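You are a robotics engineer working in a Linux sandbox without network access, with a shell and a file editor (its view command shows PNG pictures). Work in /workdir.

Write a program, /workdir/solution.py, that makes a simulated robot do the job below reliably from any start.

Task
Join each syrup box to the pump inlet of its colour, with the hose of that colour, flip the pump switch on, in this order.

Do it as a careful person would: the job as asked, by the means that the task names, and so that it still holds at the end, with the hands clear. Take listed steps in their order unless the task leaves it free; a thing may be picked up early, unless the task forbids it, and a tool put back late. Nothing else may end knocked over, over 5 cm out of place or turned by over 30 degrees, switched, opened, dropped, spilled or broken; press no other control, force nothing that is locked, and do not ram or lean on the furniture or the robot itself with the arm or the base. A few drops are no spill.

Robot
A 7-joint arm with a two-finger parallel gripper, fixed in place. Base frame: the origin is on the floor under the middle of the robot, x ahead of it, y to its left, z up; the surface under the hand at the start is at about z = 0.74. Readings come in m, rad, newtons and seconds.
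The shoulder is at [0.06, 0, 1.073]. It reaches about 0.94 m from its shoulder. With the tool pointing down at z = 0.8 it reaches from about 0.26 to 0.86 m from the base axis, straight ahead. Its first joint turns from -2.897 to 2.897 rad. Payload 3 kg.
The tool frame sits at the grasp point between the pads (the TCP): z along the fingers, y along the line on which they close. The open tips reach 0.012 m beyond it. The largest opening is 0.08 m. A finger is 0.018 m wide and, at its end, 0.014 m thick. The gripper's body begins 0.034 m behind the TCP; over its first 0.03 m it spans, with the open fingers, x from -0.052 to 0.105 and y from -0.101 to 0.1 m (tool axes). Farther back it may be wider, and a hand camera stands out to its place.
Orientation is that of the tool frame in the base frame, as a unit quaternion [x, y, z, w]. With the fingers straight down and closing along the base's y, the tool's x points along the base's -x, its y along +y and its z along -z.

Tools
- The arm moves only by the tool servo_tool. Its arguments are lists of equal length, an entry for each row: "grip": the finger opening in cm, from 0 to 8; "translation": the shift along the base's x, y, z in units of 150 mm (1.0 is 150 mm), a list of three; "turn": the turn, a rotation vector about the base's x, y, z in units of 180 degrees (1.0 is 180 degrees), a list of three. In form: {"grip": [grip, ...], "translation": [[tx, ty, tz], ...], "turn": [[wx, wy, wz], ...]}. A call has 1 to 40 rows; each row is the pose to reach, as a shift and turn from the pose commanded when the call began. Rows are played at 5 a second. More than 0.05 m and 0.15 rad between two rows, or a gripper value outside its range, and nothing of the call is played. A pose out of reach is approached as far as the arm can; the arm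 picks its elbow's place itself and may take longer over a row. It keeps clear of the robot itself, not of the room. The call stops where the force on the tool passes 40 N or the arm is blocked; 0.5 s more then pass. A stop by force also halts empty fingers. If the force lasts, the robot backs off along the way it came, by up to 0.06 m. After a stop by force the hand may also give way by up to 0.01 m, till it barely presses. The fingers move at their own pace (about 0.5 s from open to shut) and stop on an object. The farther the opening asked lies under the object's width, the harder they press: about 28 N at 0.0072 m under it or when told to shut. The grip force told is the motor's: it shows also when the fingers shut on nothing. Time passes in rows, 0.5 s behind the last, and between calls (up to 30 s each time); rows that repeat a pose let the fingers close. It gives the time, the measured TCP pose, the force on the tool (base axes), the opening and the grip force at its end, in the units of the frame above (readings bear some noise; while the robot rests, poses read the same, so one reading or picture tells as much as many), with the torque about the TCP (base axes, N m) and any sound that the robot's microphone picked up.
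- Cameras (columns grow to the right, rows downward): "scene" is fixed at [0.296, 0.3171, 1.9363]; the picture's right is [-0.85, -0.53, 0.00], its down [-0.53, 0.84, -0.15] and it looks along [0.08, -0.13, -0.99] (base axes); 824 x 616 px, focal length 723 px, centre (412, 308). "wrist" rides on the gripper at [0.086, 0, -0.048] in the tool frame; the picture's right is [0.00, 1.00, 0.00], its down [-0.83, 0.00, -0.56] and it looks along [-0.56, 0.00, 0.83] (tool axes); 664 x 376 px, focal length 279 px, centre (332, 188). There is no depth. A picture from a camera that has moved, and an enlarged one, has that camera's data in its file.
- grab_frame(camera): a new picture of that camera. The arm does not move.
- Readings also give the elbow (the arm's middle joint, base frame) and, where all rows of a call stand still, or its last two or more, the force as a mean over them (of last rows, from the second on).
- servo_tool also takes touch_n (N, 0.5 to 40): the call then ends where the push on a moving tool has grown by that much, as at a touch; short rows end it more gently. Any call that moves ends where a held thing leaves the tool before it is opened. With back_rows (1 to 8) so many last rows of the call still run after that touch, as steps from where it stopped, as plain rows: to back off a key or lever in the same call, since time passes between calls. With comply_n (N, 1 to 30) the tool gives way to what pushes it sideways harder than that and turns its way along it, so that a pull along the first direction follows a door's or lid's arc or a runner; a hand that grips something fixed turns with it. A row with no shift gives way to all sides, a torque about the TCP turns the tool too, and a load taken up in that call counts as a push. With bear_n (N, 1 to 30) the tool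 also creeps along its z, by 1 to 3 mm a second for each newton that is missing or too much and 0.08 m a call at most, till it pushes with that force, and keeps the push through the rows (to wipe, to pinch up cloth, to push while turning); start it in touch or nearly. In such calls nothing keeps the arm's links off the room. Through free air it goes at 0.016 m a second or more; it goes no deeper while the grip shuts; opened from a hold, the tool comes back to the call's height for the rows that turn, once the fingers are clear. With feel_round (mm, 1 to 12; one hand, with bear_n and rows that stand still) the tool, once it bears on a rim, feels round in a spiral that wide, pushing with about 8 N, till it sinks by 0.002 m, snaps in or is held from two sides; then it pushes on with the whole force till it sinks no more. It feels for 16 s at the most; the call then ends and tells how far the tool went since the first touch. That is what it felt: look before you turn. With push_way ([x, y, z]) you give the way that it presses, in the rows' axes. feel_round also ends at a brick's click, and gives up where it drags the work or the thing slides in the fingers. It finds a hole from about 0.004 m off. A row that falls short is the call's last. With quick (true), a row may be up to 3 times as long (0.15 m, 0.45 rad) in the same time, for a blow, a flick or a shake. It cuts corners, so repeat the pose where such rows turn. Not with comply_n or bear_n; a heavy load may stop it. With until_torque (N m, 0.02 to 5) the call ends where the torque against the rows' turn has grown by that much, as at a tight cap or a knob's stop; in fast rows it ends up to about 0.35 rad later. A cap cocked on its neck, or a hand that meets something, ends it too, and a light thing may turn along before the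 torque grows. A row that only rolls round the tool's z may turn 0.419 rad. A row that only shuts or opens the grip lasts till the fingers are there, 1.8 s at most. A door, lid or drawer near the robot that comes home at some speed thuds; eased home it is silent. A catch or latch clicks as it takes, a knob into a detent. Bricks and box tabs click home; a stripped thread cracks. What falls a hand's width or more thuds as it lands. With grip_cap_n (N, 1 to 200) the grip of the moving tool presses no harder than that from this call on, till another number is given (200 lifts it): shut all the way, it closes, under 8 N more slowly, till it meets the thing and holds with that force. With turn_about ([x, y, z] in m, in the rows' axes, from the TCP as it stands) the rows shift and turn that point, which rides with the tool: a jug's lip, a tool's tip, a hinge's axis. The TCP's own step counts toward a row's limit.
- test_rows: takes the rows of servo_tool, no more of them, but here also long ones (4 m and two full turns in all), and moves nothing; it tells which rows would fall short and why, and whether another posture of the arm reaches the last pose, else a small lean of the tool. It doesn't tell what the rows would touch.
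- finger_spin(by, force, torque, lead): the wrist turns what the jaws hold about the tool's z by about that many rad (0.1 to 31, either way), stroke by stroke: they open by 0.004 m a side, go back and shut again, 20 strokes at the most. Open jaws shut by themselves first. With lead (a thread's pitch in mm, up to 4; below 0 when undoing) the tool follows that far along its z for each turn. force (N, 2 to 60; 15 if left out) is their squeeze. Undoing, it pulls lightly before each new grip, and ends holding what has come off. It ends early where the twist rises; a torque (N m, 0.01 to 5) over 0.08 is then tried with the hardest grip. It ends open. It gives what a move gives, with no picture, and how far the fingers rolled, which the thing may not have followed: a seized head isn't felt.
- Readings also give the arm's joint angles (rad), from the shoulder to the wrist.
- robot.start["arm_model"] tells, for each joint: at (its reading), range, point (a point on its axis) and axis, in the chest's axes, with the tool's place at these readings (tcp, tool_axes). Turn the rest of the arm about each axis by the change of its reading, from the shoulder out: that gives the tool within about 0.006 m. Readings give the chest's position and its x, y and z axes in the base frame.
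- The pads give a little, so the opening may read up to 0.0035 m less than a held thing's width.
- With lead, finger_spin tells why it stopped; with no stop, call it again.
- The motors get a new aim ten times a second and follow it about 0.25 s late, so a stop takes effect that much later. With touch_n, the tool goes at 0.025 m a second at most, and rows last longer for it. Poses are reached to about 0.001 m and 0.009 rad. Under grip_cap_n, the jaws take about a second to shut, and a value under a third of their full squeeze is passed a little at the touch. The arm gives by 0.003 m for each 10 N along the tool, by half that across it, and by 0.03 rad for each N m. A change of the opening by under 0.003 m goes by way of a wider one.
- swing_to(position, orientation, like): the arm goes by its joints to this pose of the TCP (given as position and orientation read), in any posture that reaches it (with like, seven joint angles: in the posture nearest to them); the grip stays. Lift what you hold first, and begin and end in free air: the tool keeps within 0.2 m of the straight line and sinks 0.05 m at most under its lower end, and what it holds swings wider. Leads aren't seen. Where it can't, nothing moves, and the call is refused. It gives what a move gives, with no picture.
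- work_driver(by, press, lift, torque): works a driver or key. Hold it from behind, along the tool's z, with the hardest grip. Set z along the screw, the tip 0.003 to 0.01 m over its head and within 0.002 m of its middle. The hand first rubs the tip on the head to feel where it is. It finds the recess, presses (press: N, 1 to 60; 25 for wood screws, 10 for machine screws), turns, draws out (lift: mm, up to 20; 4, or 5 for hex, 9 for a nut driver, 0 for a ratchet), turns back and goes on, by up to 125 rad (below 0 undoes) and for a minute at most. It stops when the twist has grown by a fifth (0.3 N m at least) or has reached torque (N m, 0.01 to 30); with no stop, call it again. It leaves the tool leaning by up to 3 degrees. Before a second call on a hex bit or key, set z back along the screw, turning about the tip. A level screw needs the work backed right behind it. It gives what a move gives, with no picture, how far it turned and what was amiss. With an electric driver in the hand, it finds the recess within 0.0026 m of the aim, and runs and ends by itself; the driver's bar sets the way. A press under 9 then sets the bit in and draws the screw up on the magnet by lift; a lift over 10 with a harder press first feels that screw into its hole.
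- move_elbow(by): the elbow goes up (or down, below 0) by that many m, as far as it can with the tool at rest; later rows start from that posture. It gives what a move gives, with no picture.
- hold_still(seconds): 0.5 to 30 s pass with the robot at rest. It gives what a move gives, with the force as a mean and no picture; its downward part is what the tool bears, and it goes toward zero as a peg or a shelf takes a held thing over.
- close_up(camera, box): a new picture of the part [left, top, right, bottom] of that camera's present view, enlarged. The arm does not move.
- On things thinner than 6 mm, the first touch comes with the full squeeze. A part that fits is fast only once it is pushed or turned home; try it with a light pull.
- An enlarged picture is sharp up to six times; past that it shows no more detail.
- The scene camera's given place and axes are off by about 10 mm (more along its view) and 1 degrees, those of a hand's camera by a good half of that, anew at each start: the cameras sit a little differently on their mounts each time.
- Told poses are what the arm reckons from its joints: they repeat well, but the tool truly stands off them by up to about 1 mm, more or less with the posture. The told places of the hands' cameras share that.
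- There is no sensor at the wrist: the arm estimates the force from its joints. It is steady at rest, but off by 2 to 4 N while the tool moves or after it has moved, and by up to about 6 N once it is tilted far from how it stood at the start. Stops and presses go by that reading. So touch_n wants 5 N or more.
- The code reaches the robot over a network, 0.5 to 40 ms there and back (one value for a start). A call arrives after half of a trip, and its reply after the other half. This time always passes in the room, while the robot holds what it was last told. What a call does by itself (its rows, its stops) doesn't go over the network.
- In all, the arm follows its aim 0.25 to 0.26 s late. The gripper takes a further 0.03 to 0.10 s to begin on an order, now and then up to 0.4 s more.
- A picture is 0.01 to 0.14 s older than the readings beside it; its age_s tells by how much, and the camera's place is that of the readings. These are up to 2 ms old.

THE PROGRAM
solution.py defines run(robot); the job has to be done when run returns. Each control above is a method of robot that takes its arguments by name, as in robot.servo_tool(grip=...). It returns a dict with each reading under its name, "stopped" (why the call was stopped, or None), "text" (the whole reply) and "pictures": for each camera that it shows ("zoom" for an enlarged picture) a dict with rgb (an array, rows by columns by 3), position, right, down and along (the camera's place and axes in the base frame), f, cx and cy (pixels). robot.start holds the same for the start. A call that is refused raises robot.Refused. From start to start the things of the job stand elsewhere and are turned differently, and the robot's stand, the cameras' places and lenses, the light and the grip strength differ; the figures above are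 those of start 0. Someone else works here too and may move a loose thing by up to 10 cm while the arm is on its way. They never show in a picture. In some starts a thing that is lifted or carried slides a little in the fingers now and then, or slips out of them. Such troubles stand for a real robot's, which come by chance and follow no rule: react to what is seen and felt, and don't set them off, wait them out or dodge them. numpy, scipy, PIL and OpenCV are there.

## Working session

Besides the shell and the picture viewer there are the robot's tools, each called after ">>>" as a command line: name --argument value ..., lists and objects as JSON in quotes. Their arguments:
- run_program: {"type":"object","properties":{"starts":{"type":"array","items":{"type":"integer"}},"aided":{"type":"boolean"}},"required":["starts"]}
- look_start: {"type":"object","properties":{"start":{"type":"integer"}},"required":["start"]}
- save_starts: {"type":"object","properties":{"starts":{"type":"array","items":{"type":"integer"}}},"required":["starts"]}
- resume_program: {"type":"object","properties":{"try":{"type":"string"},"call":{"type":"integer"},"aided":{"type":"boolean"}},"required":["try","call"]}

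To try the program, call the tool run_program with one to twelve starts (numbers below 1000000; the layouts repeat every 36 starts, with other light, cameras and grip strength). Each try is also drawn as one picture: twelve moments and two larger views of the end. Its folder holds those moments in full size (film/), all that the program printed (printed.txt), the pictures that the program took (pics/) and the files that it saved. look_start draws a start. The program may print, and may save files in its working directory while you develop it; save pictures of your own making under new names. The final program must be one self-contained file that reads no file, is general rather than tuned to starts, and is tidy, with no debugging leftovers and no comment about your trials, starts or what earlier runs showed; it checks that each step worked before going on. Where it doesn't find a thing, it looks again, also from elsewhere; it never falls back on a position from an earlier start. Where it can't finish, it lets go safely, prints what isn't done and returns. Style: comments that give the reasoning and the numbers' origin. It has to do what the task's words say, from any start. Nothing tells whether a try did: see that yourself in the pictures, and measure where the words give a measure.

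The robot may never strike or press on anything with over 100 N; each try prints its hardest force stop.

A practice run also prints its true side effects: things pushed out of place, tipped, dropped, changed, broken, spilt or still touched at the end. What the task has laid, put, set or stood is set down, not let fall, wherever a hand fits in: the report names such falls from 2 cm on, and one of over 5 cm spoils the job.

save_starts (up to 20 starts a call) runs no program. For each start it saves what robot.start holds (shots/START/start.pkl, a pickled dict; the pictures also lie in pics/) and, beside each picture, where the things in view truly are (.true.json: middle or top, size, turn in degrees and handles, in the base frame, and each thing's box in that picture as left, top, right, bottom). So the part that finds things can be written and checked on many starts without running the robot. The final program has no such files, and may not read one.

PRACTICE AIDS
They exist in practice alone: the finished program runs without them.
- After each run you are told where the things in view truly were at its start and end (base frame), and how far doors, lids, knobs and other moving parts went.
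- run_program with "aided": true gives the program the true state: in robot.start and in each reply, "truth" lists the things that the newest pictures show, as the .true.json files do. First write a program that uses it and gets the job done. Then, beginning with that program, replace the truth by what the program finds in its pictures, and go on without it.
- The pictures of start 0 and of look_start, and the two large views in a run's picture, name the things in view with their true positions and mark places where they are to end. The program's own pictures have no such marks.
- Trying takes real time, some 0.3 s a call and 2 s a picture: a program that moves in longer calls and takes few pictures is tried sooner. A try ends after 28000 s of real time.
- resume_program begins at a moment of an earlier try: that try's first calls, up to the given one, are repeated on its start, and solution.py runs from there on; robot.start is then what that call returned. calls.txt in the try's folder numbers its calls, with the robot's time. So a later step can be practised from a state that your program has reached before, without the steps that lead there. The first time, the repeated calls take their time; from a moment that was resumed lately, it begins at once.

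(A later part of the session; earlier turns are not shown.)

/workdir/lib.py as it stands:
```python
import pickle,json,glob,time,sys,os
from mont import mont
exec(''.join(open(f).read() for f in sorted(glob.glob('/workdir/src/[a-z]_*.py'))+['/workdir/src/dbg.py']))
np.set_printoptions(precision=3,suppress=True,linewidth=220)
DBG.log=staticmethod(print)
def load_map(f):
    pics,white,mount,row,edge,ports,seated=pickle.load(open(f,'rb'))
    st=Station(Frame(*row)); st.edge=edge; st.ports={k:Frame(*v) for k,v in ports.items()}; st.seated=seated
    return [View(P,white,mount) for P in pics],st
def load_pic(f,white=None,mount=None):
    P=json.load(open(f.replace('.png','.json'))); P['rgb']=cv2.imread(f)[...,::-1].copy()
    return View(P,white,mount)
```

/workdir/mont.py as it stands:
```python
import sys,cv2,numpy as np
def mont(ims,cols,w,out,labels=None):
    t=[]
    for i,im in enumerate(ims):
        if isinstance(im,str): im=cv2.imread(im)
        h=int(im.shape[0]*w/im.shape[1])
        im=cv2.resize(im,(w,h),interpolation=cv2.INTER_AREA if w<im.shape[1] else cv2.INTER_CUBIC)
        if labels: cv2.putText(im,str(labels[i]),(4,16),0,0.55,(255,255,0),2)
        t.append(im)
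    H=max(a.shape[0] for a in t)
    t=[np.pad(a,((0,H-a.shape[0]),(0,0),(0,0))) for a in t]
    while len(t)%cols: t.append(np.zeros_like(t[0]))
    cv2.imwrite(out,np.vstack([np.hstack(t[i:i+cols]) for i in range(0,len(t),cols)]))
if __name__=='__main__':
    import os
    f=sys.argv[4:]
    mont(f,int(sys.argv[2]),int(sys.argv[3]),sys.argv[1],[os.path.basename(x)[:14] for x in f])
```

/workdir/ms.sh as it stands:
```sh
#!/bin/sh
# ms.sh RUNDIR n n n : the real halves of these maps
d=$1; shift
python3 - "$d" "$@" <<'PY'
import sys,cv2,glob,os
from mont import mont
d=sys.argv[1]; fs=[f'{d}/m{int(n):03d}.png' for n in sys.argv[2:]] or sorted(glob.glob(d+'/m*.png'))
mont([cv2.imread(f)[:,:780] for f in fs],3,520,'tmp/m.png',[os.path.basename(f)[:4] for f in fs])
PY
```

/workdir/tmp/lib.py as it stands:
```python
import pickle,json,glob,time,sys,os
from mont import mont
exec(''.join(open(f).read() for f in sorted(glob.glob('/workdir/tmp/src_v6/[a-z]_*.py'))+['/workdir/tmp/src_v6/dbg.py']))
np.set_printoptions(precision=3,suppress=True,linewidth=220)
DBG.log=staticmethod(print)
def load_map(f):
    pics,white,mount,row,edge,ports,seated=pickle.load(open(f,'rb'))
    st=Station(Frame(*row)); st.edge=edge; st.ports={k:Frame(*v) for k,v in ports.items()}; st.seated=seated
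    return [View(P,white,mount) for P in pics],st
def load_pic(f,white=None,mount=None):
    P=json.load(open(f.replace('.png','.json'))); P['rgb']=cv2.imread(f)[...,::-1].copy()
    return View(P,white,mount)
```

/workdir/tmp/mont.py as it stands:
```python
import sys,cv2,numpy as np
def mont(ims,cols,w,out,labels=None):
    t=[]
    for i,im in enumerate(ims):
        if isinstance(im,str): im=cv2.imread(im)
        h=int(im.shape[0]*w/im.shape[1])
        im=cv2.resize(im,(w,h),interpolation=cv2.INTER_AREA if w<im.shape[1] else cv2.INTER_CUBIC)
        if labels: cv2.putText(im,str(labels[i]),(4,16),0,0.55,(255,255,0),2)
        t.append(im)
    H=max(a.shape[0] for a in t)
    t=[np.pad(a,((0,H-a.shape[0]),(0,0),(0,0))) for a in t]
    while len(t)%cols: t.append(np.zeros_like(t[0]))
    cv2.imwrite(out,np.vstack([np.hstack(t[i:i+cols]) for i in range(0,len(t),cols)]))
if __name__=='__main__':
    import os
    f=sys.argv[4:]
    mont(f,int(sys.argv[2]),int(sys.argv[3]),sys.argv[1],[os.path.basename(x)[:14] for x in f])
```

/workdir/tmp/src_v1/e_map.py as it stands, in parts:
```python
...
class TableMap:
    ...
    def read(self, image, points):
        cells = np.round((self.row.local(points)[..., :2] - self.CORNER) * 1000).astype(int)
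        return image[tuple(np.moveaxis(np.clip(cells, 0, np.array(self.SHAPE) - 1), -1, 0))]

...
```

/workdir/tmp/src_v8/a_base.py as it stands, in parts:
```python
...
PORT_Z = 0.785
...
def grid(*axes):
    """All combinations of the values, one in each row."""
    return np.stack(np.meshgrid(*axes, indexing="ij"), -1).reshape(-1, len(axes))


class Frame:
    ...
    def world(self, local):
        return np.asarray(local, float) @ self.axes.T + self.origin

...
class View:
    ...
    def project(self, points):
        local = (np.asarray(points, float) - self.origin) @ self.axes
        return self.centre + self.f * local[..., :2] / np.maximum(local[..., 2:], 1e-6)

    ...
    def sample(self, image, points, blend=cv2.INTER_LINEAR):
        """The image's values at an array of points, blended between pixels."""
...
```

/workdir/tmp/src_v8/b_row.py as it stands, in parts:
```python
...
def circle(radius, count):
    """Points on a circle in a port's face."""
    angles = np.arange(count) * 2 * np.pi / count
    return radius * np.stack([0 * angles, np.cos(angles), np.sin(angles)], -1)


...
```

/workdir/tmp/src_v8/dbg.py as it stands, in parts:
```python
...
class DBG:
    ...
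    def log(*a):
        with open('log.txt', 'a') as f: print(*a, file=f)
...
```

```bash
cd /workdir && cat src/b_row.py; ls runs/039_start60/m*.png | sed 's/.*\/m//; s/.png//' | tr '\n' ' '; sed -n '560,740p' runs/039_start60/log.txt | sed 's/ q \[[^]]*\]//' | grep -v '^swing\|^box\|^burden' | cut -c1-200
```

```text
def find_row(views):
    """The row's frame to about 2 cm, with a score of 2.5 at best. Seen from above, the row is a dark pump between
    two runs of cardboard with coloured labels along their front; that pattern is tried at every place and yaw."""
    step, reach = 0.01, 1.3
    line = np.arange(-reach, reach, step)
    plane = grid(line, line, [0.0]).reshape(len(line), len(line), 3)
    maps = np.zeros((3, len(line), len(line)), np.float32)
    for view in views:
        card = cv2.inRange(view.hsv, *np.transpose(CARDBOARD)).astype(np.float32) / 255
        label = np.float32((view.labels() > BARE) & (view.hsv[..., 1] > 0.4)) * (1 - card)
        dark = ((view.hsv[..., 2] < 0.6) & (view.hsv[..., 1] < 0.3)).astype(np.float32)
        for k, (mask, z) in enumerate(((card, BOX_TOP), (label, BOX_TOP), (dark, PUMP_TOP))):
            maps[k] = np.maximum(maps[k], view.sample(cv2.blur(mask, (5, 5)), plane + z * UP))
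    patch = np.arange(-45, 46) * step
    patch = grid(patch, patch, [0.0]).reshape(91, 91, 3)
    best = (-np.inf, None)
    for yaw in np.radians(np.arange(-180, 180, 2)):
        u, v, _ = np.moveaxis(Frame((0, 0), yaw).local(patch), -1, 0)
        boxes = (abs(v) > PUMP_HALF) & (abs(v) < ROW_HALF)
        card = boxes & (u > LABEL_DEPTH) & (u < BOX_DEPTH)
        label = boxes & (u > 0) & (u < LABEL_DEPTH)
        # The last 4 cm of the pump's top carry white caps.
        pump = (abs(v) < PUMP_HALF) & (u > 0) & (u < PUMP_DEPTH - 0.04)
        share = [m / m.sum() for m in (card, label, pump)]
        kernels = (share[0] - 0.5 * share[1] - share[2], share[1] - share[0], 0.5 * share[2])
        score = sum(cv2.filter2D(m, -1, k.astype(np.float32), borderType=cv2.BORDER_CONSTANT)
                    for m, k in zip(maps, kernels))
        # The ports face the robot and lie within its reach.
        ahead = plane @ heading(yaw)
        score[(ahead < 0.3) | (np.linalg.norm(plane, axis=-1) > 1.0)] = -np.inf
        at = np.unravel_index(score.argmax(), score.shape)
        if score[at] > best[0]:
            best = (score[at], Frame(plane[at], yaw))
    return best


def circle(radius, count):
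    """Points on a circle in a port's face."""
    angles = np.arange(count) * 2 * np.pi / count
    return radius * np.stack([0 * angles, np.cos(angles), np.sin(angles)], -1)


def find_rings(view, face, radius, depth, side, turns=(0.0,), count=1):
    """The clearest white rings within these spans of depth and side from a face, each as (the colour inside it,
    its frame, pixels on its line)."""
    scale = view.f / np.linalg.norm(face.world([0, np.mean(side), PORT_Z]) - view.origin)
    # What is white and under 4 mm wide, blurred by 1 mm so that a search in steps of 1.5 to 2 mm cannot miss it.
    lines = cv2.morphologyEx(view.image.min(-1), cv2.MORPH_TOPHAT, disc(max(int(0.004 * scale) | 1, 5)))
    soft = cv2.GaussianBlur(np.minimum(lines / 0.2, 1), (0, 0), 0.001 * scale)
    centres = face.world(grid(np.arange(*depth, 0.002), np.arange(*side, 0.0015), [PORT_Z]))
    yaws, scores = face.yaw + np.array(turns), []
    for yaw in yaws:
        # Unlike lettering, a ring has no white just inside or outside it.
        around = [view.sample(soft, centres[:, None] + circle(share * radius, points) @ turn(UP, yaw).T).mean(1)
                  for share, points in ((1.0, 24), (0.7, 12), (1.25, 12))]
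        scores.append(around[0] - 0.5 * (around[1] + around[2]))
    yaws, scores = yaws[np.argmax(scores, 0)], np.max(scores, 0)
    pixels, rings = view.project(centres), []
    while len(rings) < count and scores.max() > 0.08:
        best = scores.argmax()
        ring = Frame(centres[best], yaws[best])
        hue, saturation, value = np.median(
            view.sample(view.hsv, ring.world(circle(0.7 * radius, 24) + PORT_Z * UP), cv2.INTER_NEAREST), 0)
        label = label_of(hue, saturation * value)
        colour = next((colour for colour in HUES if LABELS[colour] == label), None)
        rings.append((colour, ring, ring_pixels(view, lines, ring, radius)))
        scores[np.linalg.norm(pixels - pixels[best], axis=1) < 1.4 * radius * scale] = 0
    return rings


def ring_pixels(view, lines, face, radius):
    """The middle of the white line on each of 60 spokes, left out where it is hidden or is not one thin line."""
    centre = face.world(PORT_Z * UP)
    radii = radius + np.linspace(-0.0035, 0.0035, 57)
    spokes = circle(1.0, 60) @ face.axes.T
    profiles = view.sample(lines, centre + spokes[:, None] * radii[:, None])
    peak = profiles.max(1, keepdims=True)
    weight = np.maximum(profiles - 0.6 * peak, 0) + 1e-9
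    at = weight @ radii / weight.sum(1)
    spread = np.sqrt(np.maximum(weight @ radii ** 2 / weight.sum(1) - at ** 2, 0))
    good = (peak[:, 0] > 0.06) & (spread < 0.0006)
    return view.project(centre + spokes * at[:, None])[good]


def ring_misfit(view, pixels, face, radius, z=PORT_Z):
    """By how many mm the pixels miss a ring on this face. On the true ring they miss by 0.1 to 0.2 mm."""
    centre = face.world(z * UP)
    return 1000 * (np.linalg.norm(view.on_plane(pixels, centre, face.axes[:, 0]) - centre, axis=1) - radius)


000 008 012 013 017 020 024 027 030 034 037 041 044 047 051 054 062 066 070 073 076 080 084 086 091 094 098 101 104 107 109 112 116 119 123 124 125 128 136 139 141 143 146 150 153 156 159 160 161 164 168 172 175 178 181 186 188 192 195 196 197 201 205 210 213 215 217 221 226 228 230 231 232 235 239 240   t645.6 [0.505, -0.2272, 0.9949] [-79.0, -2.2, -14.5] F [2.0, 1.5, -2.8] w 0.0601   
  t647.7 [0.4785, -0.0902, 0.9409] [-94.9, 28.8, -0.0] F [2.0, 2.4, -0.6] w 0.0601   
  t648.8 [0.4785, -0.0901, 0.8704] [-95.0, 28.9, 0.0] F [3.5, 0.0, 1.5] w 0.0261   
  t649.9 [0.4781, -0.0892, 0.8006] [-95.0, 29.0, -0.0] F [2.5, 0.6, 0.1] w 0.0261   
fit orange [ 0.4783 -0.1042  0.7465] [-94.9   6. ] agree 29.0
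  t650.7 [0.4791, -0.0919, 0.7756] [-95.0, 29.0, -0.0] F [1.3, 2.9, -0.9] w 0.0261   
  t652.6 [0.4795, -0.092, 0.7563] [-95.0, 28.9, 0.0] F [0.9, 0.6, -1.3] w 0.0261   
  t653.5 [0.4795, -0.0919, 0.7563] [-95.0, 28.9, 0.0] F [0.5, 0.4, -1.7] w 0.0149   
  t655.1 [0.4797, -0.0922, 0.8349] [-95.0, 29.0, -0.1] F [1.9, 1.1, 0.0] w 0.0149   
  t656.3 [0.5156, -0.1006, 0.8391] [-67.2, 26.5, 0.2] F [2.0, -0.1, -0.3] w 0.0149   
  t657.8 [0.5415, -0.1067, 0.8414] [-43.9, 23.9, 2.6] F [0.2, 0.7, -0.2] w 0.0149   
  t660.4 [0.6004, -0.12, 0.8471] [1.3, 29.1, 0.1] F [0.9, -0.7, -0.5] w 0.0149   
aim ('orange', 'box') 60 [ 1.2 -0.4 -0.2] 62
  t662.6 [0.6314, -0.12, 0.7949] [1.3, 29.1, 0.1] F [1.1, -1.2, 2.0] w 0.0149   
  t664.5 [0.643, -0.1198, 0.7945] [1.3, 29.0, 0.1] F [-3.3, 0.0, 0.2] w 0.0149   
  t665.2 [0.6439, -0.1194, 0.7944] [1.3, 29.0, 0.1] F [-5.5, -0.5, 2.0] w 0.0149   
  t665.9 [0.6448, -0.1197, 0.7943] [1.4, 29.0, 0.1] F [-9.4, 0.6, 3.0] w 0.0149   
  t666.6 [0.6467, -0.1192, 0.7942] [1.3, 28.7, 0.1] F [-9.1, -0.4, 0.9] w 0.0149   
  t667.3 [0.6492, -0.1192, 0.794] [1.3, 28.7, 0.1] F [-8.7, -1.4, 1.1] w 0.0149  snap 
  t668.0 [0.6492, -0.1192, 0.794] [1.2, 28.8, 0.0] F [-0.5, -1.0, 1.5] w 0.0149   
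  t668.9 [0.6493, -0.1192, 0.7941] [1.2, 28.8, 0.0] F [1.0, -0.7, 1.6] w 0.0231   
SEATED ('orange', 'box')
  t675.4 [0.6411, -0.1192, 0.9399] [1.2, 28.8, 0.0] F [1.6, -1.1, 0.6] w 0.0231   
  t678.0 [0.5986, -0.136, 1.0288] [-0.7, -22.3, -1.2] F [2.9, 2.8, -1.5] w 0.0231   
  t678.8 [0.5947, -0.1299, 1.03] [-0.1, -25.0, 0.1] F [4.5, 1.1, -1.0] w 0.0231   
  t680.5 [0.5053, 0.0107, 1.0304] [-0.0, -13.0, 0.0] F [3.3, 0.0, -0.8] w 0.0231   
MAP m066
fetch? ('yellow', 'box') GUESS cost 3.1 plug [ -41. -182.] -90 to [-189. -309.] -80 grip [ -74. -183.] 24 25 z42 to [-194. -280.] -58
fetch? ('green', 'box') GUESS cost 2.1 plug [-345. -118.] -177 to [-155. -366.] -95 grip [-231.  -98.] 50 0 z13 to [-145. -250.] 147
MOVE ('yellow', 'box')
  t684.5 [0.6013, -0.0322, 0.9402] [23.6, 25.1, -0.1] F [1.3, 0.6, 0.6] w 0.0231   
  t685.8 [0.6003, -0.0326, 0.8424] [23.5, 25.4, -0.1] F [0.3, -0.3, 0.8] w 0.0261   
  t686.7 [0.6004, -0.0323, 0.8017] [23.5, 25.2, -0.1] F [2.9, -1.2, -0.2] w 0.0261   
  t688.6 [0.6006, -0.0323, 0.7816] [23.5, 25.2, -0.1] F [2.4, -0.8, 0.1] w 0.0261   
  t689.6 [0.6002, -0.0343, 0.7815] [23.2, 25.1, -0.1] F [2.5, -3.8, 0.5] w 0.0076   
  t690.7 [0.5997, -0.0338, 0.7857] [22.8, 24.6, 0.1] F [0.2, -4.4, -4.6] w 0.0073 stopped in row 2: the force on the tool changed by as much as was asked; th  
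TROUBLE the hose was held down
  t691.4 [0.6009, -0.0303, 0.7982] [23.9, 24.8, -0.0] F [0.6, -2.6, -13.8] w 0.0073   
  t692.8 [0.6006, -0.0302, 0.7926] [23.7, 24.7, -0.2] F [-3.1, -2.1, -6.9] w 0.0073 stopped in row 4: the force on the tool changed by as much as was asked; th  
  t694.2 [0.6008, -0.0303, 0.7928] [23.4, 24.6, -0.4] F [2.4, -1.5, -0.1] w 0.0261   
  t695.1 [0.6013, -0.0305, 0.8098] [24.4, 25.4, -0.3] F [0.6, -0.4, -0.4] w 0.0261   
  t696.0 [0.6013, -0.0305, 0.8098] [24.4, 25.4, -0.3] F [1.4, 0.6, -0.2] w 0.0601   
  t701.8 [0.6014, -0.0305, 0.9409] [24.4, 25.2, -0.3] F [0.8, -1.0, -1.6] w 0.0601   
RIDING
  t702.6 [0.6015, -0.0306, 0.941] [24.4, 25.2, -0.3] F [0.4, -0.8, -1.6] w 0.0601   
HOOKED
  t704.7 [0.6015, -0.0304, 0.8492] [24.4, 25.4, -0.3] F [2.4, -0.8, 1.1] w 0.0601   
  t710.2 [0.538, -0.0303, 0.85] [-66.2, 0.6, 0.5] F [2.4, 0.6, 0.4] w 0.0601   
  t714.4 [0.5379, -0.0299, 0.9417] [-65.9, 0.6, 0.5] F [2.2, -0.3, -0.7] w 0.0601   
  t717.0 [0.5054, 0.0107, 1.0301] [-0.2, -12.9, -0.1] F [2.7, 0.0, -0.8] w 0.0601   
  t718.7 [0.5952, -0.1295, 1.0297] [-0.1, -24.8, -0.0] F [4.1, 1.1, -0.8] w 0.0601   
MAP m070
fetch? ('yellow', 'box') GUESS cost 3.0 plug [ -44. -171.] -92 to [-180. -310.] -80 grip [ -90. -179.] 45 25 z41 to [-187. -270.] -45
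fetch? ('green', 'box') GUESS cost 2.1 plug [-345. -117.] -177 to [-155. -366.] -95 grip [-230.  -97.] 50 0 z13 to [-145. -249.] 147
MOVE ('yellow', 'box')
  t722.8 [0.585, -0.0285, 0.9394] [45.3, 25.0, -0.0] F [2.1, -0.7, 0.1] w 0.0601   
  t724.1 [0.5858, -0.0288, 0.8414] [45.3, 25.0, -0.0] F [1.6, -0.2, -0.6] w 0.0261   
  t725.0 [0.5857, -0.0284, 0.802] [45.3, 25.0, -0.0] F [2.1, -1.5, 1.2] w 0.0261   
  t726.9 [0.5855, -0.0285, 0.7813] [45.3, 25.0, -0.0] F [2.0, -1.2, 0.3] w 0.0261   
  t727.8 [0.5857, -0.0287, 0.7812] [45.2, 25.0, 0.1] F [1.5, -1.9, 1.2] w 0.0053   
  t729.1 [0.5859, -0.0288, 0.7897] [45.3, 25.0, 0.1] F [4.0, -3.2, -2.9] w 0.0053 stopped in row 2: the force on the tool changed by as much as was asked; th  
TROUBLE the hose was held down
  t729.9 [0.5859, -0.0277, 0.7995] [45.2, 24.7, 0.2] F [6.5, -2.9, -11.3] w 0.0053   
  t731.8 [0.5853, -0.0285, 0.7837] [45.2, 25.0, -0.0] F [1.4, -1.7, 0.5] w 0.0053   
  t732.8 [0.5853, -0.0285, 0.7838] [45.2, 25.0, -0.0] F [2.1, -1.4, 0.1] w 0.0264   
  t733.7 [0.5842, -0.0278, 0.8] [45.2, 25.0, -0.0] F [1.7, -1.8, -0.2] w 0.0264   
  t734.6 [0.5852, -0.0279, 0.7997] [45.2, 25.0, -0.0] F [0.8, -2.2, 0.6] w 0.0604   
  t740.8 [0.5848, -0.0286, 0.9406] [45.2, 25.0, -0.0] F [2.9, 1.0, 0.0] w 0.0604   
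  t743.8 [0.5055, 0.0106, 1.0301] [-0.1, -13.1, -0.1] F [3.1, 0.7, -2.9] w 0.0604   
  t745.5 [0.595, -0.1302, 1.0299] [-0.4, -25.0, 0.0] F [3.4, 0.9, -1.5] w 0.0604   
MAP m073
fetch? ('yellow', 'box') GUESS cost 3.9 plug [ -45. -169.] -92 to [-181. -310.] -80 grip [ -81. -173.] 33 25 z45 to [-188. -271.] -53
fetch? ('green', 'box') GUESS cost 2.1 plug [-345. -118.] -177 to [-155. -366.] -95 grip [-231.  -98.] 52 0 z13 to [-145. -250.] 148
MOVE ('green', 'box')
  t750.0 [0.445, 0.0525, 0.94] [51.6, -0.2, -0.1] F [3.5, -0.7, -0.4] w 0.0604   
  t751.5 [0.4451, 0.0529, 0.8136] [51.6, -0.3, -0.1] F [2.4, -0.6, 0.2] w 0.0264   
  t752.4 [0.4452, 0.0529, 0.7733] [51.6, -0.3, -0.1] F [2.0, -0.4, 1.5] w 0.0264   
  t754.3 [0.4452, 0.0533, 0.7527] [51.6, -0.3, -0.1] F [1.0, 0.2, 0.2] w 0.0264   
  t755.2 [0.4452, 0.0532, 0.7528] [51.6, 0.2, 0.2] F [1.4, 0.2, -0.2] w 0.0053   
  t760.5 [0.4777, 0.052, 0.8673] [49.3, -15.3, 16.3] F [3.4, 0.7, -4.3] w 0.0053   
  t771.0 [0.5302, -0.0991, 0.7731] [147.8, -0.3, -0.1] F [2.2, 1.6, 1.3] w 0.0053   
  t771.7 [0.5302, -0.0987, 0.7744] [147.7, -0.3, -0.1] F [3.6, 1.1, 0.5] w 0.0053   
  t773.6 [0.5304, -0.0988, 0.7546] [147.7, -0.3, -0.1] F [1.5, 2.3, 0.6] w 0.0053   
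  t774.6 [0.53, -0.0999, 0.7547] [147.7, 0.2, 0.1] F [1.6, -0.8, 0.6] w 0.0264   
  t775.5 [0.5305, -0.0994, 0.77] [148.0, -0.0, 0.0] F [2.6, -0.3, -2.0] w 0.0264   
  t776.4 [0.5305, -0.0994, 0.77] [148.0, -0.0, 0.0] F [3.4, -1.5, -2.6] w 0.0604   
  t783.7 [0.5298, -0.0991, 0.9405] [148.0, 0.0, -0.1] F [3.9, 1.9, 0.7] w 0.0604   
  t788.1 [0.5949, -0.1293, 1.03] [-0.2, -24.8, 0.1] F [4.2, 1.7, -1.4] w 0.0604   
  t789.8 [0.5056, 0.0108, 1.03] [-0.1, -13.0, -0.1] F [1.4, 2.3, -0.4] w 0.0604   
MAP m076
pick? ('green', 'box') [-210. -340.  747.] yaw -100 facing -77  clear 0.052 beside 0.040 0
JOIN ('green', 'box')
  t792.1 [0.5549, -0.1096, 0.9499] [-0.1, 10.1, 0.2] F [2.7, -0.2, 1.2] w 0.0604   
  t795.3 [0.5865, -0.2713, 1.0162] [-36.9, 28.9, -11.2] F [-0.3, -0.5, 0.9] w 0.0604   
  t797.7 [0.4672, -0.1777, 0.9405] [-100.5, 29.0, 0.0] F [1.5, -0.4, -1.4] w 0.0604   
  t798.8 [0.4672, -0.1773, 0.8705] [-100.6, 29.1, 0.1] F [2.1, 0.8, 0.0] w 0.0264   
  t799.9 [0.4673, -0.1774, 0.8006] [-100.6, 29.1, 0.1] F [1.6, 0.5, 1.6] w 0.0264   
fit green [ 0.4663 -0.189   0.7475] [-99.4   0.2] agree 31.5
  t800.7 [0.4681, -0.1765, 0.7756] [-99.6, 29.1, -0.0] F [2.2, -0.2, 0.0] w 0.0264   
  t802.6 [0.4689, -0.177, 0.7562] [-99.5, 29.0, 0.0] F [0.1, -0.8, -0.1] w 0.0264   
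  t803.5 [0.4689, -0.1769, 0.7562] [-99.5, 29.0, 0.0] F [0.5, -0.1, 0.1] w 0.0149   
  t805.1 [0.468, -0.1766, 0.835] [-99.5, 29.0, 0.0] F [2.5, 1.9, -1.4] w 0.0149   
  t806.7 [0.5263, -0.189, 0.8403] [-57.2, 26.0, 1.6] F [-0.3, 0.2, -0.2] w 0.0149   
  t808.9 [0.5845, -0.1992, 0.8459] [-16.6, 29.1, -0.2] F [0.4, -0.7, 1.1] w 0.0149   
aim ('green', 'box') 60 [ 1.7  0.  -0.2] 62
  t811.1 [0.6148, -0.2073, 0.7935] [-16.6, 29.1, -0.2] F [1.7, -0.4, 0.5] w 0.0149   
  t813.0 [0.6252, -0.2111, 0.7935] [-16.7, 28.9, -0.2] F [-4.4, 0.2, 0.5] w 0.0149   
  t813.7 [0.626, -0.2114, 0.7937] [-16.5, 28.8, -0.1] F [-5.8, 2.2, 2.2] w 0.0149   
  t814.4 [0.6267, -0.2118, 0.7938] [-16.5, 28.8, -0.1] F [-8.6, 3.5, 2.4] w 0.0149   
  t815.1 [0.6285, -0.2123, 0.7934] [-16.5, 28.7, -0.2] F [-10.0, 4.0, 2.2] w 0.0149   
  t815.8 [0.6306, -0.2132, 0.7933] [-16.5, 28.8, -0.1] F [-7.1, 3.3, 0.9] w 0.0149   
  t816.5 [0.6327, -0.2137, 0.7935] [-16.5, 28.8, -0.1] F [-9.1, 3.0, 0.5] w 0.0149  snap 
  t817.2 [0.6327, -0.2137, 0.7934] [-16.5, 28.9, -0.1] F [-1.2, -0.5, -1.3] w 0.0149   
  t818.1 [0.6328, -0.2138, 0.7935] [-16.5, 28.9, -0.1] F [0.9, -0.1, 0.2] w 0.0231   
SEATED ('green', 'box')
  t824.5 [0.6247, -0.2112, 0.94] [-16.5, 28.9, -0.1] F [1.0, -1.4, -0.2] w 0.0231   
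  t827.2 [0.5949, -0.1295, 1.0303] [-0.4, -25.0, 0.0] F [3.6, 0.1, -0.3] w 0.0231   
  t828.9 [0.5051, 0.0103, 1.0306] [-0.0, -12.9, 0.1] F [1.1, 0.7, -0.7] w 0.0231   
MAP m080
fetch? ('yellow', 'box') GUESS cost 4.9 plug [-117. -213.] -117 to [-179. -302.] -90 grip [-142. -203.] 107 0 z13 to [-179. -199.] 38
MOVE ('yellow', 'box')
  t833.6 [0.5328, -0.0524, 0.9398] [106.7, 0.0, 0.2] F [2.4, 1.6, 0.3] w 0.0231   
  t835.1 [0.5333, -0.0524, 0.8133] [106.7, 0.0, 0.2] F [2.1, 0.5, -1.2] w 0.0261   
  t836.0 [0.5329, -0.0524, 0.774] [106.6, -0.1, -0.1] F [2.7, 0.3, 1.6] w 0.0261   
  t837.8 [0.5337, -0.0526, 0.7641] [106.6, -0.0, -0.2] F [1.2, 1.3, 3.5] w 0.0261 stopped in row 6: the force on the tool changed by as much as was asked; th  
SPREAD 0.0111
  t838.5 [0.5332, -0.0524, 0.7631] [106.6, -0.1, -0.2] F [3.5, -0.9, 4.0] w 0.0261   
  t840.3 [0.5319, -0.0534, 0.7638] [106.4, 0.1, -0.5] F [0.6, -0.9, 1.3] w 0.0591   
  t841.1 [0.5297, -0.0528, 0.7766] [106.8, -0.1, 0.3] F [-1.1, -0.4, -1.6] w 0.0594   
  t843.0 [0.5317, -0.052, 0.7781] [107.2, -0.1, 0.3] F [1.1, -0.9, 0.5] w 0.0261   
  t843.7 [0.5323, -0.0521, 0.7722] [107.2, -0.1, 0.3] F [4.1, -0.2, 1.1] w 0.0261   
  t845.4 [0.5326, -0.0524, 0.7628] [107.2, 0.1, -0.1] F [2.8, 0.0, 4.1] w 0.0261 stopped in row 6: the force on the tool changed by as much as was asked; th  
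SPREAD 0.0098
  t846.1 [0.5328, -0.0522, 0.7618] [107.2, 0.1, -0.1] F [4.2, 0.3, 4.9] w 0.0261   
  t847.9 [0.5314, -0.0533, 0.763] [107.1, 0.1, -0.5] F [-0.3, -2.7, 1.4] w 0.0591   
  t848.7 [0.5306, -0.0523, 0.7758] [106.6, -0.0, 0.4] F [0.7, -0.7, -1.9] w 0.0594   
  t850.2 [0.5316, -0.0525, 0.7768] [106.5, -0.0, 0.4] F [2.5, 0.5, 0.1] w 0.0264   
  t850.9 [0.5317, -0.052, 0.7721] [106.5, -0.0, 0.4] F [2.2, 0.0, 1.4] w 0.0264   
  t852.8 [0.5323, -0.052, 0.7587] [106.5, 0.0, 0.3] F [2.4, 1.4, 2.9] w 0.0264 stopped in row 7: the force on the tool changed by as much as was asked; th  
SPREAD 0.0057
  t853.5 [0.5323, -0.052, 0.7584] [106.5, 0.0, 0.3] F [1.1, 0.7, 4.6] w 0.0261   
  t855.3 [0.5307, -0.0524, 0.7585] [106.5, 0.1, 0.4] F [-0.5, -0.4, 1.1] w 0.0594   
  t856.0 [0.5314, -0.0527, 0.7726] [107.1, -0.2, 0.1] F [1.5, -0.6, -1.6] w 0.0597   
  t857.0 [0.5322, -0.0524, 0.7731] [107.0, -0.2, 0.1] F [2.9, 0.6, -1.0] w 0.0257   
TROUBLE the fingers came down on something
  t857.7 [0.5321, -0.0524, 0.773] [107.0, -0.2, 0.1] F [2.5, 0.6, -0.6] w 0.0257   
  t859.2 [0.5318, -0.0551, 0.9364] [106.8, -0.2, 0.4] F [3.5, -4.1, -3.1] w 0.0261  pop 
  t862.6 [0.5054, 0.0102, 1.0298] [-0.0, -13.0, 0.0] F [1.7, -0.4, -2.2] w 0.0257  thud 
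  t864.2 [0.5948, -0.1305, 1.0298] [-0.1, -25.0, -0.1] F [2.7, 2.1, -2.4] w 0.0257   
MAP m084
not shown ('green', 'box')
```

```bash
cd /workdir && ./ms.sh runs/039_start60 44 47 51 54 62 66 76 80 84 91 123 128 139 153 175 195 215 240; sed -n '490,560p' runs/039_start60/log.txt | sed 's/ q \[[^]]*\]//' | grep -v '^swing\|^box\|^burden' | cut -c1-170; ls runs/039_start60 | grep '^h0[56]\|^f05\|^b06' | tr '\n' ' '
```

```text
  t581.0 [0.5055, 0.0106, 1.0302] [-0.5, -12.9, -0.1] F [3.8, 1.1, -1.5] w 0.0604   
  t582.7 [0.5947, -0.1297, 1.0295] [-0.1, -25.0, -0.0] F [2.7, 1.0, -1.7] w 0.0604   
MAP m054
pick? ('yellow', 'box') [-101. -327.  749.] yaw -67 facing -49  clear 0.015 beside 0.040 0
pick? ('orange', 'box') [-198. -256.  749.] yaw -96 facing -84  clear 0.069 beside 0.012 0
JOIN ('yellow', 'box')
  t585.4 [0.5549, -0.1099, 0.9502] [-0.1, 10.0, 0.1] F [1.8, 0.6, 0.7] w 0.0604   
  t589.1 [0.5685, -0.1655, 0.9399] [-66.7, 28.9, -0.1] F [2.8, 1.4, 0.2] w 0.0604   
  t590.2 [0.5689, -0.1652, 0.8718] [-66.8, 29.1, -0.1] F [1.8, -1.2, 0.9] w 0.0264   
  t591.5 [0.5682, -0.1655, 0.8014] [-66.7, 28.9, -0.0] F [0.7, 1.8, -0.7] w 0.0264   
fit yellow [ 0.5749 -0.1787  0.7451] [-63.7   9.7] agree 27.5
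  t592.3 [0.5691, -0.168, 0.7761] [-63.8, 28.9, 0.1] F [0.8, 1.6, 2.8] w 0.0264   
  t594.2 [0.5694, -0.1677, 0.7558] [-63.8, 28.9, 0.1] F [2.2, 0.8, 1.0] w 0.0264   
  t595.2 [0.5695, -0.1678, 0.7559] [-63.8, 28.9, 0.1] F [2.1, 1.2, 0.7] w 0.0149   
  t596.7 [0.569, -0.1677, 0.8347] [-63.8, 28.9, 0.0] F [0.1, -0.1, -1.3] w 0.0152   
  t597.8 [0.5852, -0.0943, 0.8418] [-32.1, 27.2, 0.3] F [0.4, -1.6, -0.3] w 0.0152   
  t599.0 [0.6015, -0.0211, 0.8482] [-0.5, 29.1, -0.1] F [1.3, -1.9, 1.0] w 0.0152   
aim ('yellow', 'box') 60 [ 1.2 -0.3 -0.2] 62
  t601.2 [0.6325, -0.022, 0.7959] [-0.5, 29.1, -0.1] F [2.0, -1.5, -0.4] w 0.0152   
  t602.9 [0.6436, -0.0216, 0.7942] [-0.6, 29.0, -0.2] F [-0.6, -2.1, -0.1] w 0.0152   
  t603.6 [0.645, -0.0221, 0.7945] [-0.5, 29.0, -0.1] F [-1.9, 0.4, -2.5] w 0.0152   
  t604.4 [0.6474, -0.0218, 0.7944] [-0.6, 29.0, -0.1] F [-1.7, -0.3, -2.0] w 0.0152   
  t605.1 [0.6485, -0.022, 0.7945] [-0.5, 28.8, -0.1] F [-4.6, 0.0, -2.2] w 0.0152   
  t605.8 [0.6495, -0.0217, 0.7945] [-0.6, 28.8, -0.2] F [-7.7, -1.4, -2.9] w 0.0152   
  t606.5 [0.6504, -0.022, 0.7945] [-0.5, 28.7, -0.1] F [-10.9, -1.0, -2.6] w 0.0152   
  t607.2 [0.6531, -0.0219, 0.7942] [-0.5, 29.0, -0.1] F [-12.5, -2.9, -2.5] w 0.0152   
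  t608.0 [0.654, -0.022, 0.7942] [-0.2, 29.7, -0.2] F [-25.3, 0.5, -9.8] w 0.0152   
FEEL
  t609.7 [0.6399, -0.0221, 0.7959] [-0.6, 29.5, -0.1] F [7.5, -2.3, -1.7] w 0.0152   
  t612.2 [0.6477, -0.0225, 0.7943] [-0.3, 29.4, -0.2] F [1.9, -2.3, 0.7] w 0.0152 stopped in row 4: it sank and bears again, or is held from two sides; the c  [0.0073, -0
  t613.3 [0.6472, -0.0228, 0.7944] [-0.2, 29.3, -0.3] F [-3.4, -0.9, -1.0] w 0.0152 stopped in row 2: the force on the tool changed by as much as was asked; th  
  t614.0 [0.6483, -0.0229, 0.7945] [-0.2, 29.5, -0.2] F [-6.5, 0.2, 2.3] w 0.0152   
  t614.7 [0.6501, -0.023, 0.7947] [-0.2, 29.5, -0.3] F [-8.3, 0.3, -5.4] w 0.0152   
  t615.4 [0.6522, -0.0233, 0.7951] [-0.2, 29.8, -0.3] F [-8.7, -0.5, 2.8] w 0.0152   
  t616.1 [0.6541, -0.023, 0.795] [-0.2, 29.8, -0.2] F [-9.1, -0.2, -4.2] w 0.0152   
  t616.9 [0.6541, -0.023, 0.7951] [-0.2, 29.9, -0.2] F [-19.6, 0.5, -3.2] w 0.0152   
  t618.4 [0.6317, -0.0221, 0.7951] [-0.2, 30.2, 0.1] F [7.4, 0.4, -1.6] w 0.0152  snap 
TROUBLE the plug did not latch
  t619.5 [0.6307, -0.0225, 0.8305] [-0.3, 29.7, -0.2] F [3.6, -0.9, -13.3] w 0.0152   
  t620.7 [0.6067, -0.0856, 0.8284] [-26.9, 27.9, 0.6] F [-1.3, -0.9, 0.5] w 0.0 the held thing left the tool; the commanded pose is now the measured one  
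  t624.2 [0.6063, -0.0845, 0.7581] [-26.9, 27.8, 0.8] F [2.2, 0.1, 4.8] w 0.0   
  t626.3 [0.606, -0.0837, 0.7597] [-26.9, 27.4, 1.4] F [1.1, 0.1, 1.9] w 0.0261   
  t627.2 [0.6058, -0.0853, 0.772] [-27.0, 28.0, 0.8] F [2.3, 0.6, -0.7] w 0.0261   
  t628.1 [0.6044, -0.0877, 0.7728] [-26.9, 27.9, 1.0] F [-2.0, -4.4, 1.9] w 0.0587   
  t635.3 [0.6054, -0.0851, 0.939] [-27.0, 27.9, 0.8] F [1.3, 0.4, -0.9] w 0.0601   
  t638.1 [0.5949, -0.1294, 1.0301] [-0.4, -25.0, 0.1] F [3.0, 1.3, -0.6] w 0.0601   
  t639.8 [0.5054, 0.0111, 1.0303] [-0.2, -13.0, -0.3] F [3.9, 1.5, -0.8] w 0.0601   
MAP m062
pick? ('orange', 'box') [-198. -253.  749.] yaw -95 facing -83  clear 0.066 beside 0.040 0
JOIN ('orange', 'box')
  t642.2 [0.5546, -0.1097, 0.9508] [-0.5, 9.9, 0.0] F [1.0, 2.9, 0.0] w 0.0601   
  t645.6 [0.505, -0.2272, 0.9949] [-79.0, -2.2, -14.5] F [2.0, 1.5, -2.8] w 0.0601   
b060_down.jpg b061_released.jpg b067_down.jpg b068_hooked.jpg b069_released.jpg f055.jpg h050_carried.png h056_held.png h057_carried.png h058_stuck.png h059_stuck.png h064_held.png h065_carried.png 
```

View /workdir/tmp/m.png

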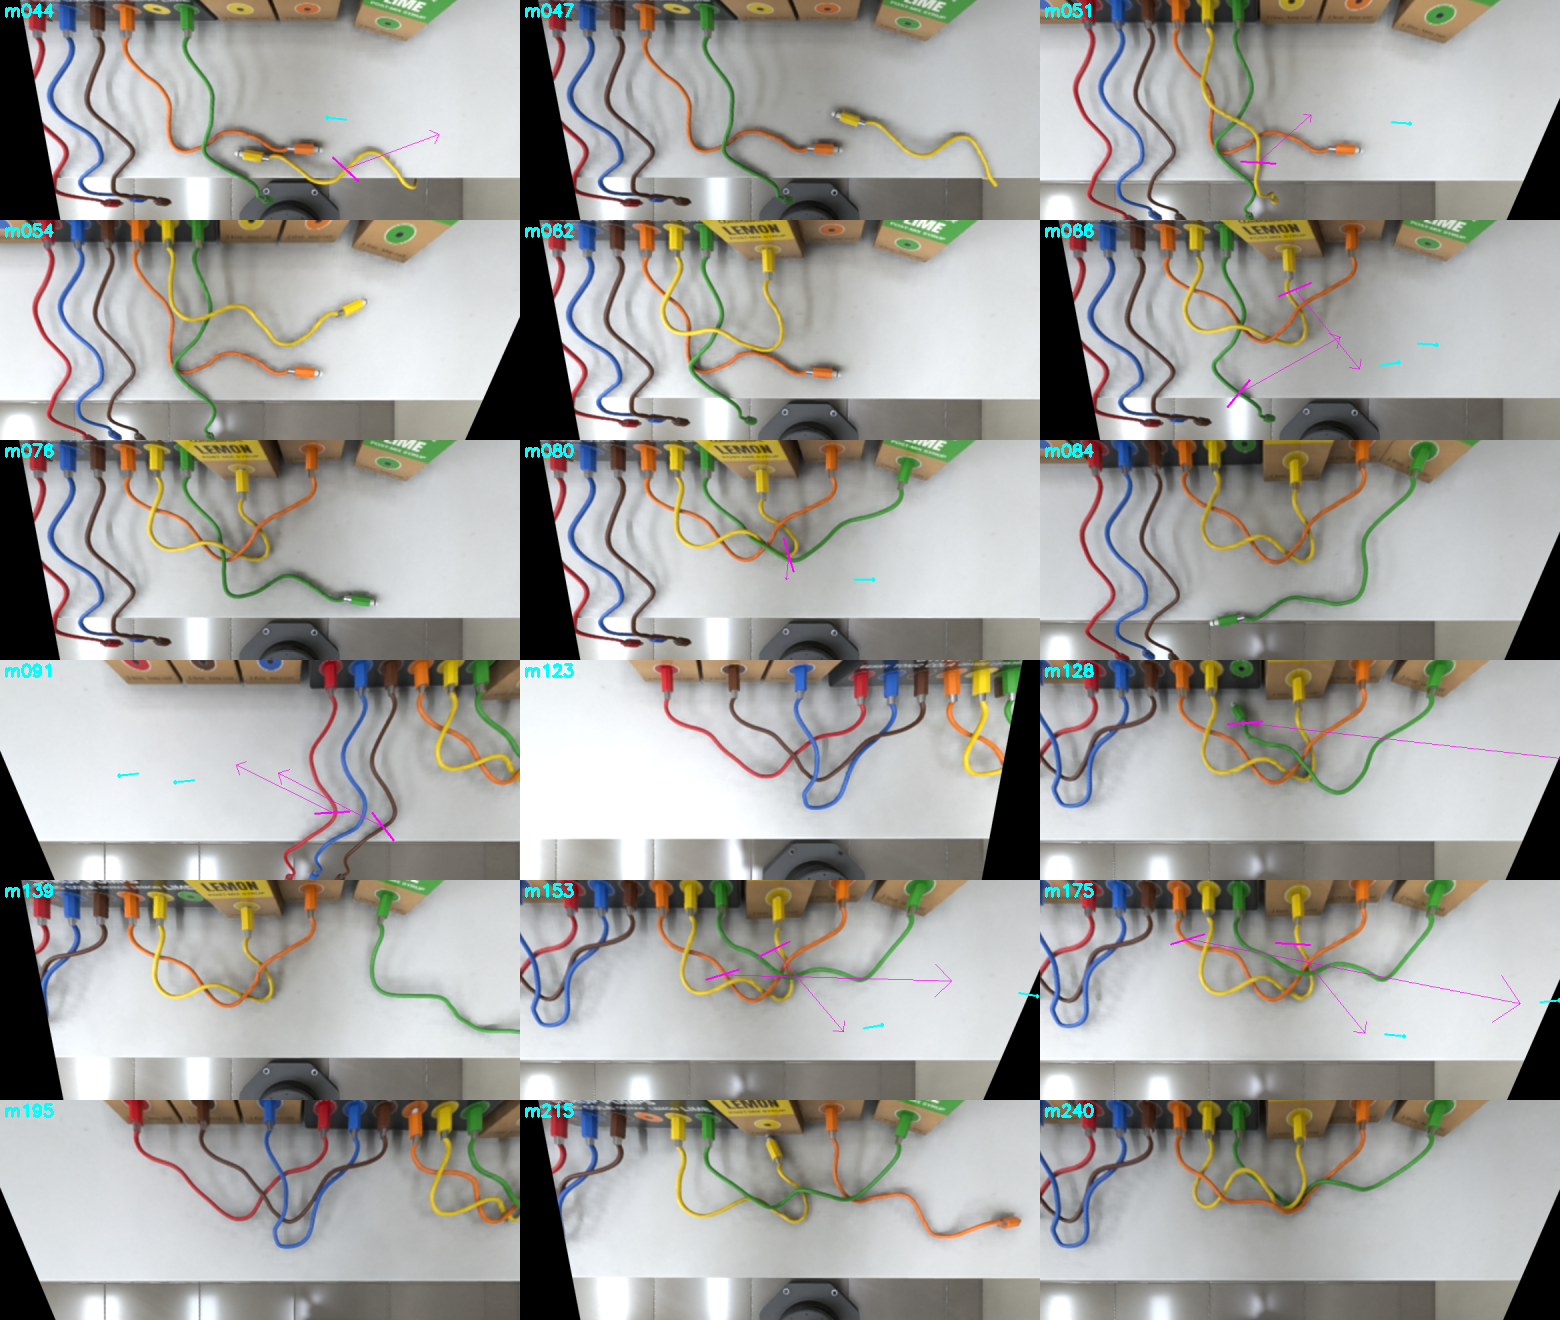

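```bash
cd /workdir && python3 - <<'EOF'
import glob,re,numpy as np
from collections import defaultdict
Z=defaultdict(list); bad=[]
for d in sorted(glob.glob('runs/03[159]_start*')):
    L=open(d+'/log.txt').read().split('\n')
    for i,l in enumerate(L):
        if l.startswith('fit '):
            c=l.split()[1]; a=re.findall(r'\[([^\]]*)\]',l); p=np.array(a[0].split(),float); ang=np.array(a[1].split(),float); ag=float(l.split()[-1])
            res=''
            for m in L[i+1:]:
                if m.startswith('MAP'): break
                if m.startswith('FEEL'): res+='F'
                if m.startswith('TROUBLE'): res+=' '+m[8:]
            if p[2]<0.753: Z[c].append((p[2],ang[1],ag))
            if 'F' in res[:1] or p[2]<0.746: print(d[5:],c,p[2],ang[1],ag,res)
for c,v in Z.items():
    v=np.array(v); print(c,len(v),'z',np.percentile(v[:,0],[2,10,50,90]).round(4),'pitch',np.percentile(v[:,1],[10,50,90]).round(1),'agree',np.percentile(v[:,2],[10,50]))
EOF
grep -n -A4 "not shown ('orange'" runs/039_start60/log.txt | cut -c1-150; awk '$2>865 && $2<885' runs/039_start60/calls.txt; sed -n '1140,1150p;1480,1489p' runs/039_start60/log.txt | sed 's/ q \[[^]]*\]//' | cut -c1-170; ls runs/039_start60/f00* runs/039_start67/f00* runs/039_start61/f0[123]*
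```

```text
031_start58 brown 0.7459 1.8 41.5 
031_start65 brown 0.7474 -3.9 38.5 F
035_start147 brown 0.7459 1.3 44.0 
035_start147 blue 0.7524 3.8 42.0 F the plug did not latch
035_start48 brown 0.7457 1.0 26.0 
035_start48 yellow 0.7451 8.1 21.0  the plug is not where it was seen
035_start48 red 0.7486 -1.0 40.0 F
035_start49 brown 0.7451 3.7 34.5 
035_start49 orange 0.7472 2.8 30.0 F the plug did not latch
035_start52 brown 0.7459 4.6 37.0 
035_start52 orange 0.7459 8.2 34.0 
035_start53 yellow 0.7454 5.1 29.5 
035_start55 green 0.7471 -4.8 25.5 F the plug did not latch
039_start60 yellow 0.7464 0.2 38.0 F the plug did not latch
039_start60 red 0.7447 2.4 43.0 
039_start60 yellow 0.7451 9.7 27.5 F the plug did not latch
039_start60 green 0.7481 -1.2 42.5 F
039_start60 yellow 0.7472 4.1 33.0 F
039_start61 blue 0.7506 7.9 34.0 F
039_start62 brown 0.7457 2.8 38.5 
039_start62 orange 0.7457 4.6 31.5 
039_start62 yellow 0.7459 5.6 33.0 
039_start63 yellow 0.745 10.1 33.5 
039_start64 brown 0.7449 1.1 39.5 
039_start64 blue 0.7441 0.1 42.5 
039_start64 red 0.7458 0.9 38.0 
039_start67 yellow 0.7481 -5.0 42.5 F
039_start71 yellow 0.7453 10.5 27.0 
green 54 z [0.7465 0.7468 0.7478 0.7491] pitch [-5.1 -1.   0.6] agree [29.3 39. ]
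brown 49 z [0.7451 0.7459 0.7469 0.7479] pitch [-2.3  0.9  3.8] agree [27.3 37.5]
red 50 z [0.7458 0.7464 0.7473 0.7484] pitch [-1.2  0.   2.4] agree [33.  40.5]
blue 51 z [0.746  0.7468 0.7474 0.7486] pitch [-1.3  0.1  5.2] agree [35.  41.5]
yellow 56 z [0.7451 0.746  0.7474 0.7487] pitch [-1.6  1.6  7.2] agree [27.25 33.25]
orange 53 z [0.7459 0.7466 0.7479 0.7491] pitch [-1.5  0.8  5.4] agree [27.1 31.5]
752:not shown ('orange', 'inlet')
753-swing [0.2 0.5 0.  1.6 0.  1.3 0.2] margin 1.20
754-  t872.5 [0.676, 0.1288, 0.9603] [-0.1, -15.1, -0.4] F [2.2, 1.0, -1.5] w 0.0257 q [0.2, 0.5, 0.0, 1.6, 0.0, 1.3, 0.2]   
755-LOST ('orange', 'inlet')
756-burden ('green', 'inlet') 0.0
636 866.8 s swing_to
637 866.8 s close_up
638 869.1 s swing_to
639 869.1 s close_up
640 871.3 s swing_to
641 871.3 s close_up
642 872.5 s swing_to
643 872.5 s close_up
644 875.2 s swing_to
645 875.2 s close_up
646 877.0 s servo_tool
647 879.5 s swing_to
648 880.8 s servo_tool
649 884.5 s servo_tool
  t1374.2 [0.6054, 0.0502, 0.9275] [22.6, 19.6, -4.2] F [1.6, -0.6, 0.5] w 0.0231   
  t1375.2 [0.6041, 0.0349, 0.9399] [20.0, 25.0, 0.3] F [0.6, -0.6, 0.6] w 0.0231   
  t1376.5 [0.6044, 0.034, 0.8387] [20.1, 25.0, 0.0] F [0.8, -1.7, 0.3] w 0.0261   
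  t1377.4 [0.6038, 0.034, 0.7987] [20.1, 25.0, 0.0] F [1.6, -0.6, -0.4] w 0.0261   
  t1379.3 [0.6036, 0.0341, 0.779] [20.0, 24.8, -0.1] F [1.1, -0.7, 0.2] w 0.0261   
  t1380.2 [0.6031, 0.0346, 0.7792] [20.2, 24.9, 0.0] F [-1.2, 0.3, -0.2] w 0.0053   
  t1382.4 [0.6036, 0.0445, 0.7991] [19.8, 29.3, 0.1] F [2.5, -1.2, -6.3] w 0.0053 stopped in row 3: the force on the tool changed by as much as was asked; th  
TROUBLE the hose was held down
  t1383.6 [0.6026, 0.0474, 0.8362] [20.1, 28.5, 0.1] F [7.6, 3.3, -20.4] w 0.0053   
  t1384.7 [0.6047, 0.0377, 0.8376] [20.3, 24.6, 0.0] F [9.0, 7.0, -22.8] w 0.0053   
  t1385.2 [0.6027, 0.0351, 0.8472] [20.1, 24.8, 0.3] F [0.0, -1.4, 0.2] w 0.0053 stopped in row 1: the force on the tool passed its limit at 40 N (the readi pop, thud 
burden ('orange', 'inlet') 0.95
fetch? ('yellow', 'box') GUESS cost 3.4 plug [ -40. -176.] -90 to [-193. -315.] -80 grip [ -75. -180.] 26 25 z42 to [-198. -285.] -59
fetch? ('orange', 'inlet') GUESS cost 3.7 plug [-18.  -5.] 86 to [-155. -555.] -85 grip [-58. -22.] 17 25 z42 to [-158. -525.] -90
MOVE ('yellow', 'box')
swing [ 0.3  0.1 -0.3  2.4  0.8  0.3 -1.2] margin 0.26
  t1760.0 [0.6011, -0.0294, 0.94] [26.5, 25.1, 0.0] F [-0.5, 0.4, 0.7] w 0.0254   
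  t1761.3 [0.6009, -0.0292, 0.8418] [26.4, 25.1, -0.1] F [-0.2, -0.5, 0.2] w 0.0254   
  t1762.2 [0.6005, -0.0298, 0.802] [26.4, 25.0, -0.1] F [1.0, 0.1, 1.9] w 0.0254   
  t1764.1 [0.6005, -0.0293, 0.7816] [26.4, 25.0, -0.1] F [-0.3, -0.6, 1.0] w 0.0254   
  t1765.0 [0.5989, -0.0311, 0.78] [26.0, 24.6, -0.0] F [2.1, 0.4, -0.6] w 0.0059 stopped in row 1: the force on the tool passed its limit at 40 N (the readi pop 
runs/039_start60/f001.jpg
runs/039_start60/f009.jpg
runs/039_start61/f010.jpg
runs/039_start61/f014.jpg
runs/039_start61/f024.jpg
runs/039_start61/f038.jpg
runs/039_start67/f001.jpg
runs/039_start67/f005.jpg
```

```bash
cd /workdir && ls runs/039_start60/pics | grep '^6[34]' | tr '\n' ' '; python3 - <<'EOF'
from lib import *
d='runs/039_start60'
views,st=load_map(d+'/d084_map.pkl'); mount=pickle.load(open(d+'/d084_map.pkl','rb'))[2]
ims=[]
def show(v,port,name):
    body=st.ports[port].world(grid([-0.027,-0.024,-0.021],[-0.003,0,0.003],[PORT_Z+0.004]))
    print(name,port,np.median(v.sample(v.hsv,body,cv2.INTER_NEAREST),0))
    im=v.rgb[...,::-1].copy(); q=v.project(body)
    for p in q: cv2.circle(im,(int(p[0]),int(p[1])),0,(255,255,0),-1)
    c=q.mean(0).astype(int); r=int(0.05*v.f/np.linalg.norm(body[0]-v.origin))
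    ims.append(cv2.getRectSubPix(im,(2*r,2*r),(float(c[0]),float(c[1]))))
for v in views: show(v,('orange','inlet'),'map'); show(v,('green','box'),'map')
for n,port in ((643,('orange','inlet')),(641,('green','inlet')),(639,('green','box'))):
    show(load_pic(d+'/pics/%03d_zoom.png'%n,views[0].white,mount),port,n)
mont(ims,7,215,'tmp/a.png')
mont([cv2.imread(f) for f in (d+'/f055.jpg',d+'/f001.jpg','runs/039_start67/f005.jpg','runs/039_start61/f024.jpg')],2,752,'tmp/b.png')
a,b=cv2.imread('tmp/a.png'),cv2.imread('tmp/b.png'); cv2.imwrite('tmp/m.png',np.vstack([a[:,:1504],b]))
EOF
```

```text
631_zoom.json 631_zoom.png 635_zoom.json 635_zoom.png 639_zoom.json 639_zoom.png 640_zoom.json 640_zoom.png map ('orange', 'inlet') [23.698  0.094  0.23 ]
map ('green', 'box') [32.337  0.442  0.783]
map ('orange', 'inlet') [202.857   0.04    0.493]
map ('green', 'box') [32.464  0.133  0.646]Traceback (most recent call last):
  File "<stdin>", line 14, in <module>
  File "/workdir/lib.py", line 11, in load_pic
    P=json.load(open(f.replace('.png','.json'))); P['rgb']=cv2.imread(f)[...,::-1].copy()
                ~~~~^^^^^^^^^^^^^^^^^^^^^^^^^^^
FileNotFoundError: [Errno 2] No such file or directory: 'runs/039_start60/pics/643_zoom.json'
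```

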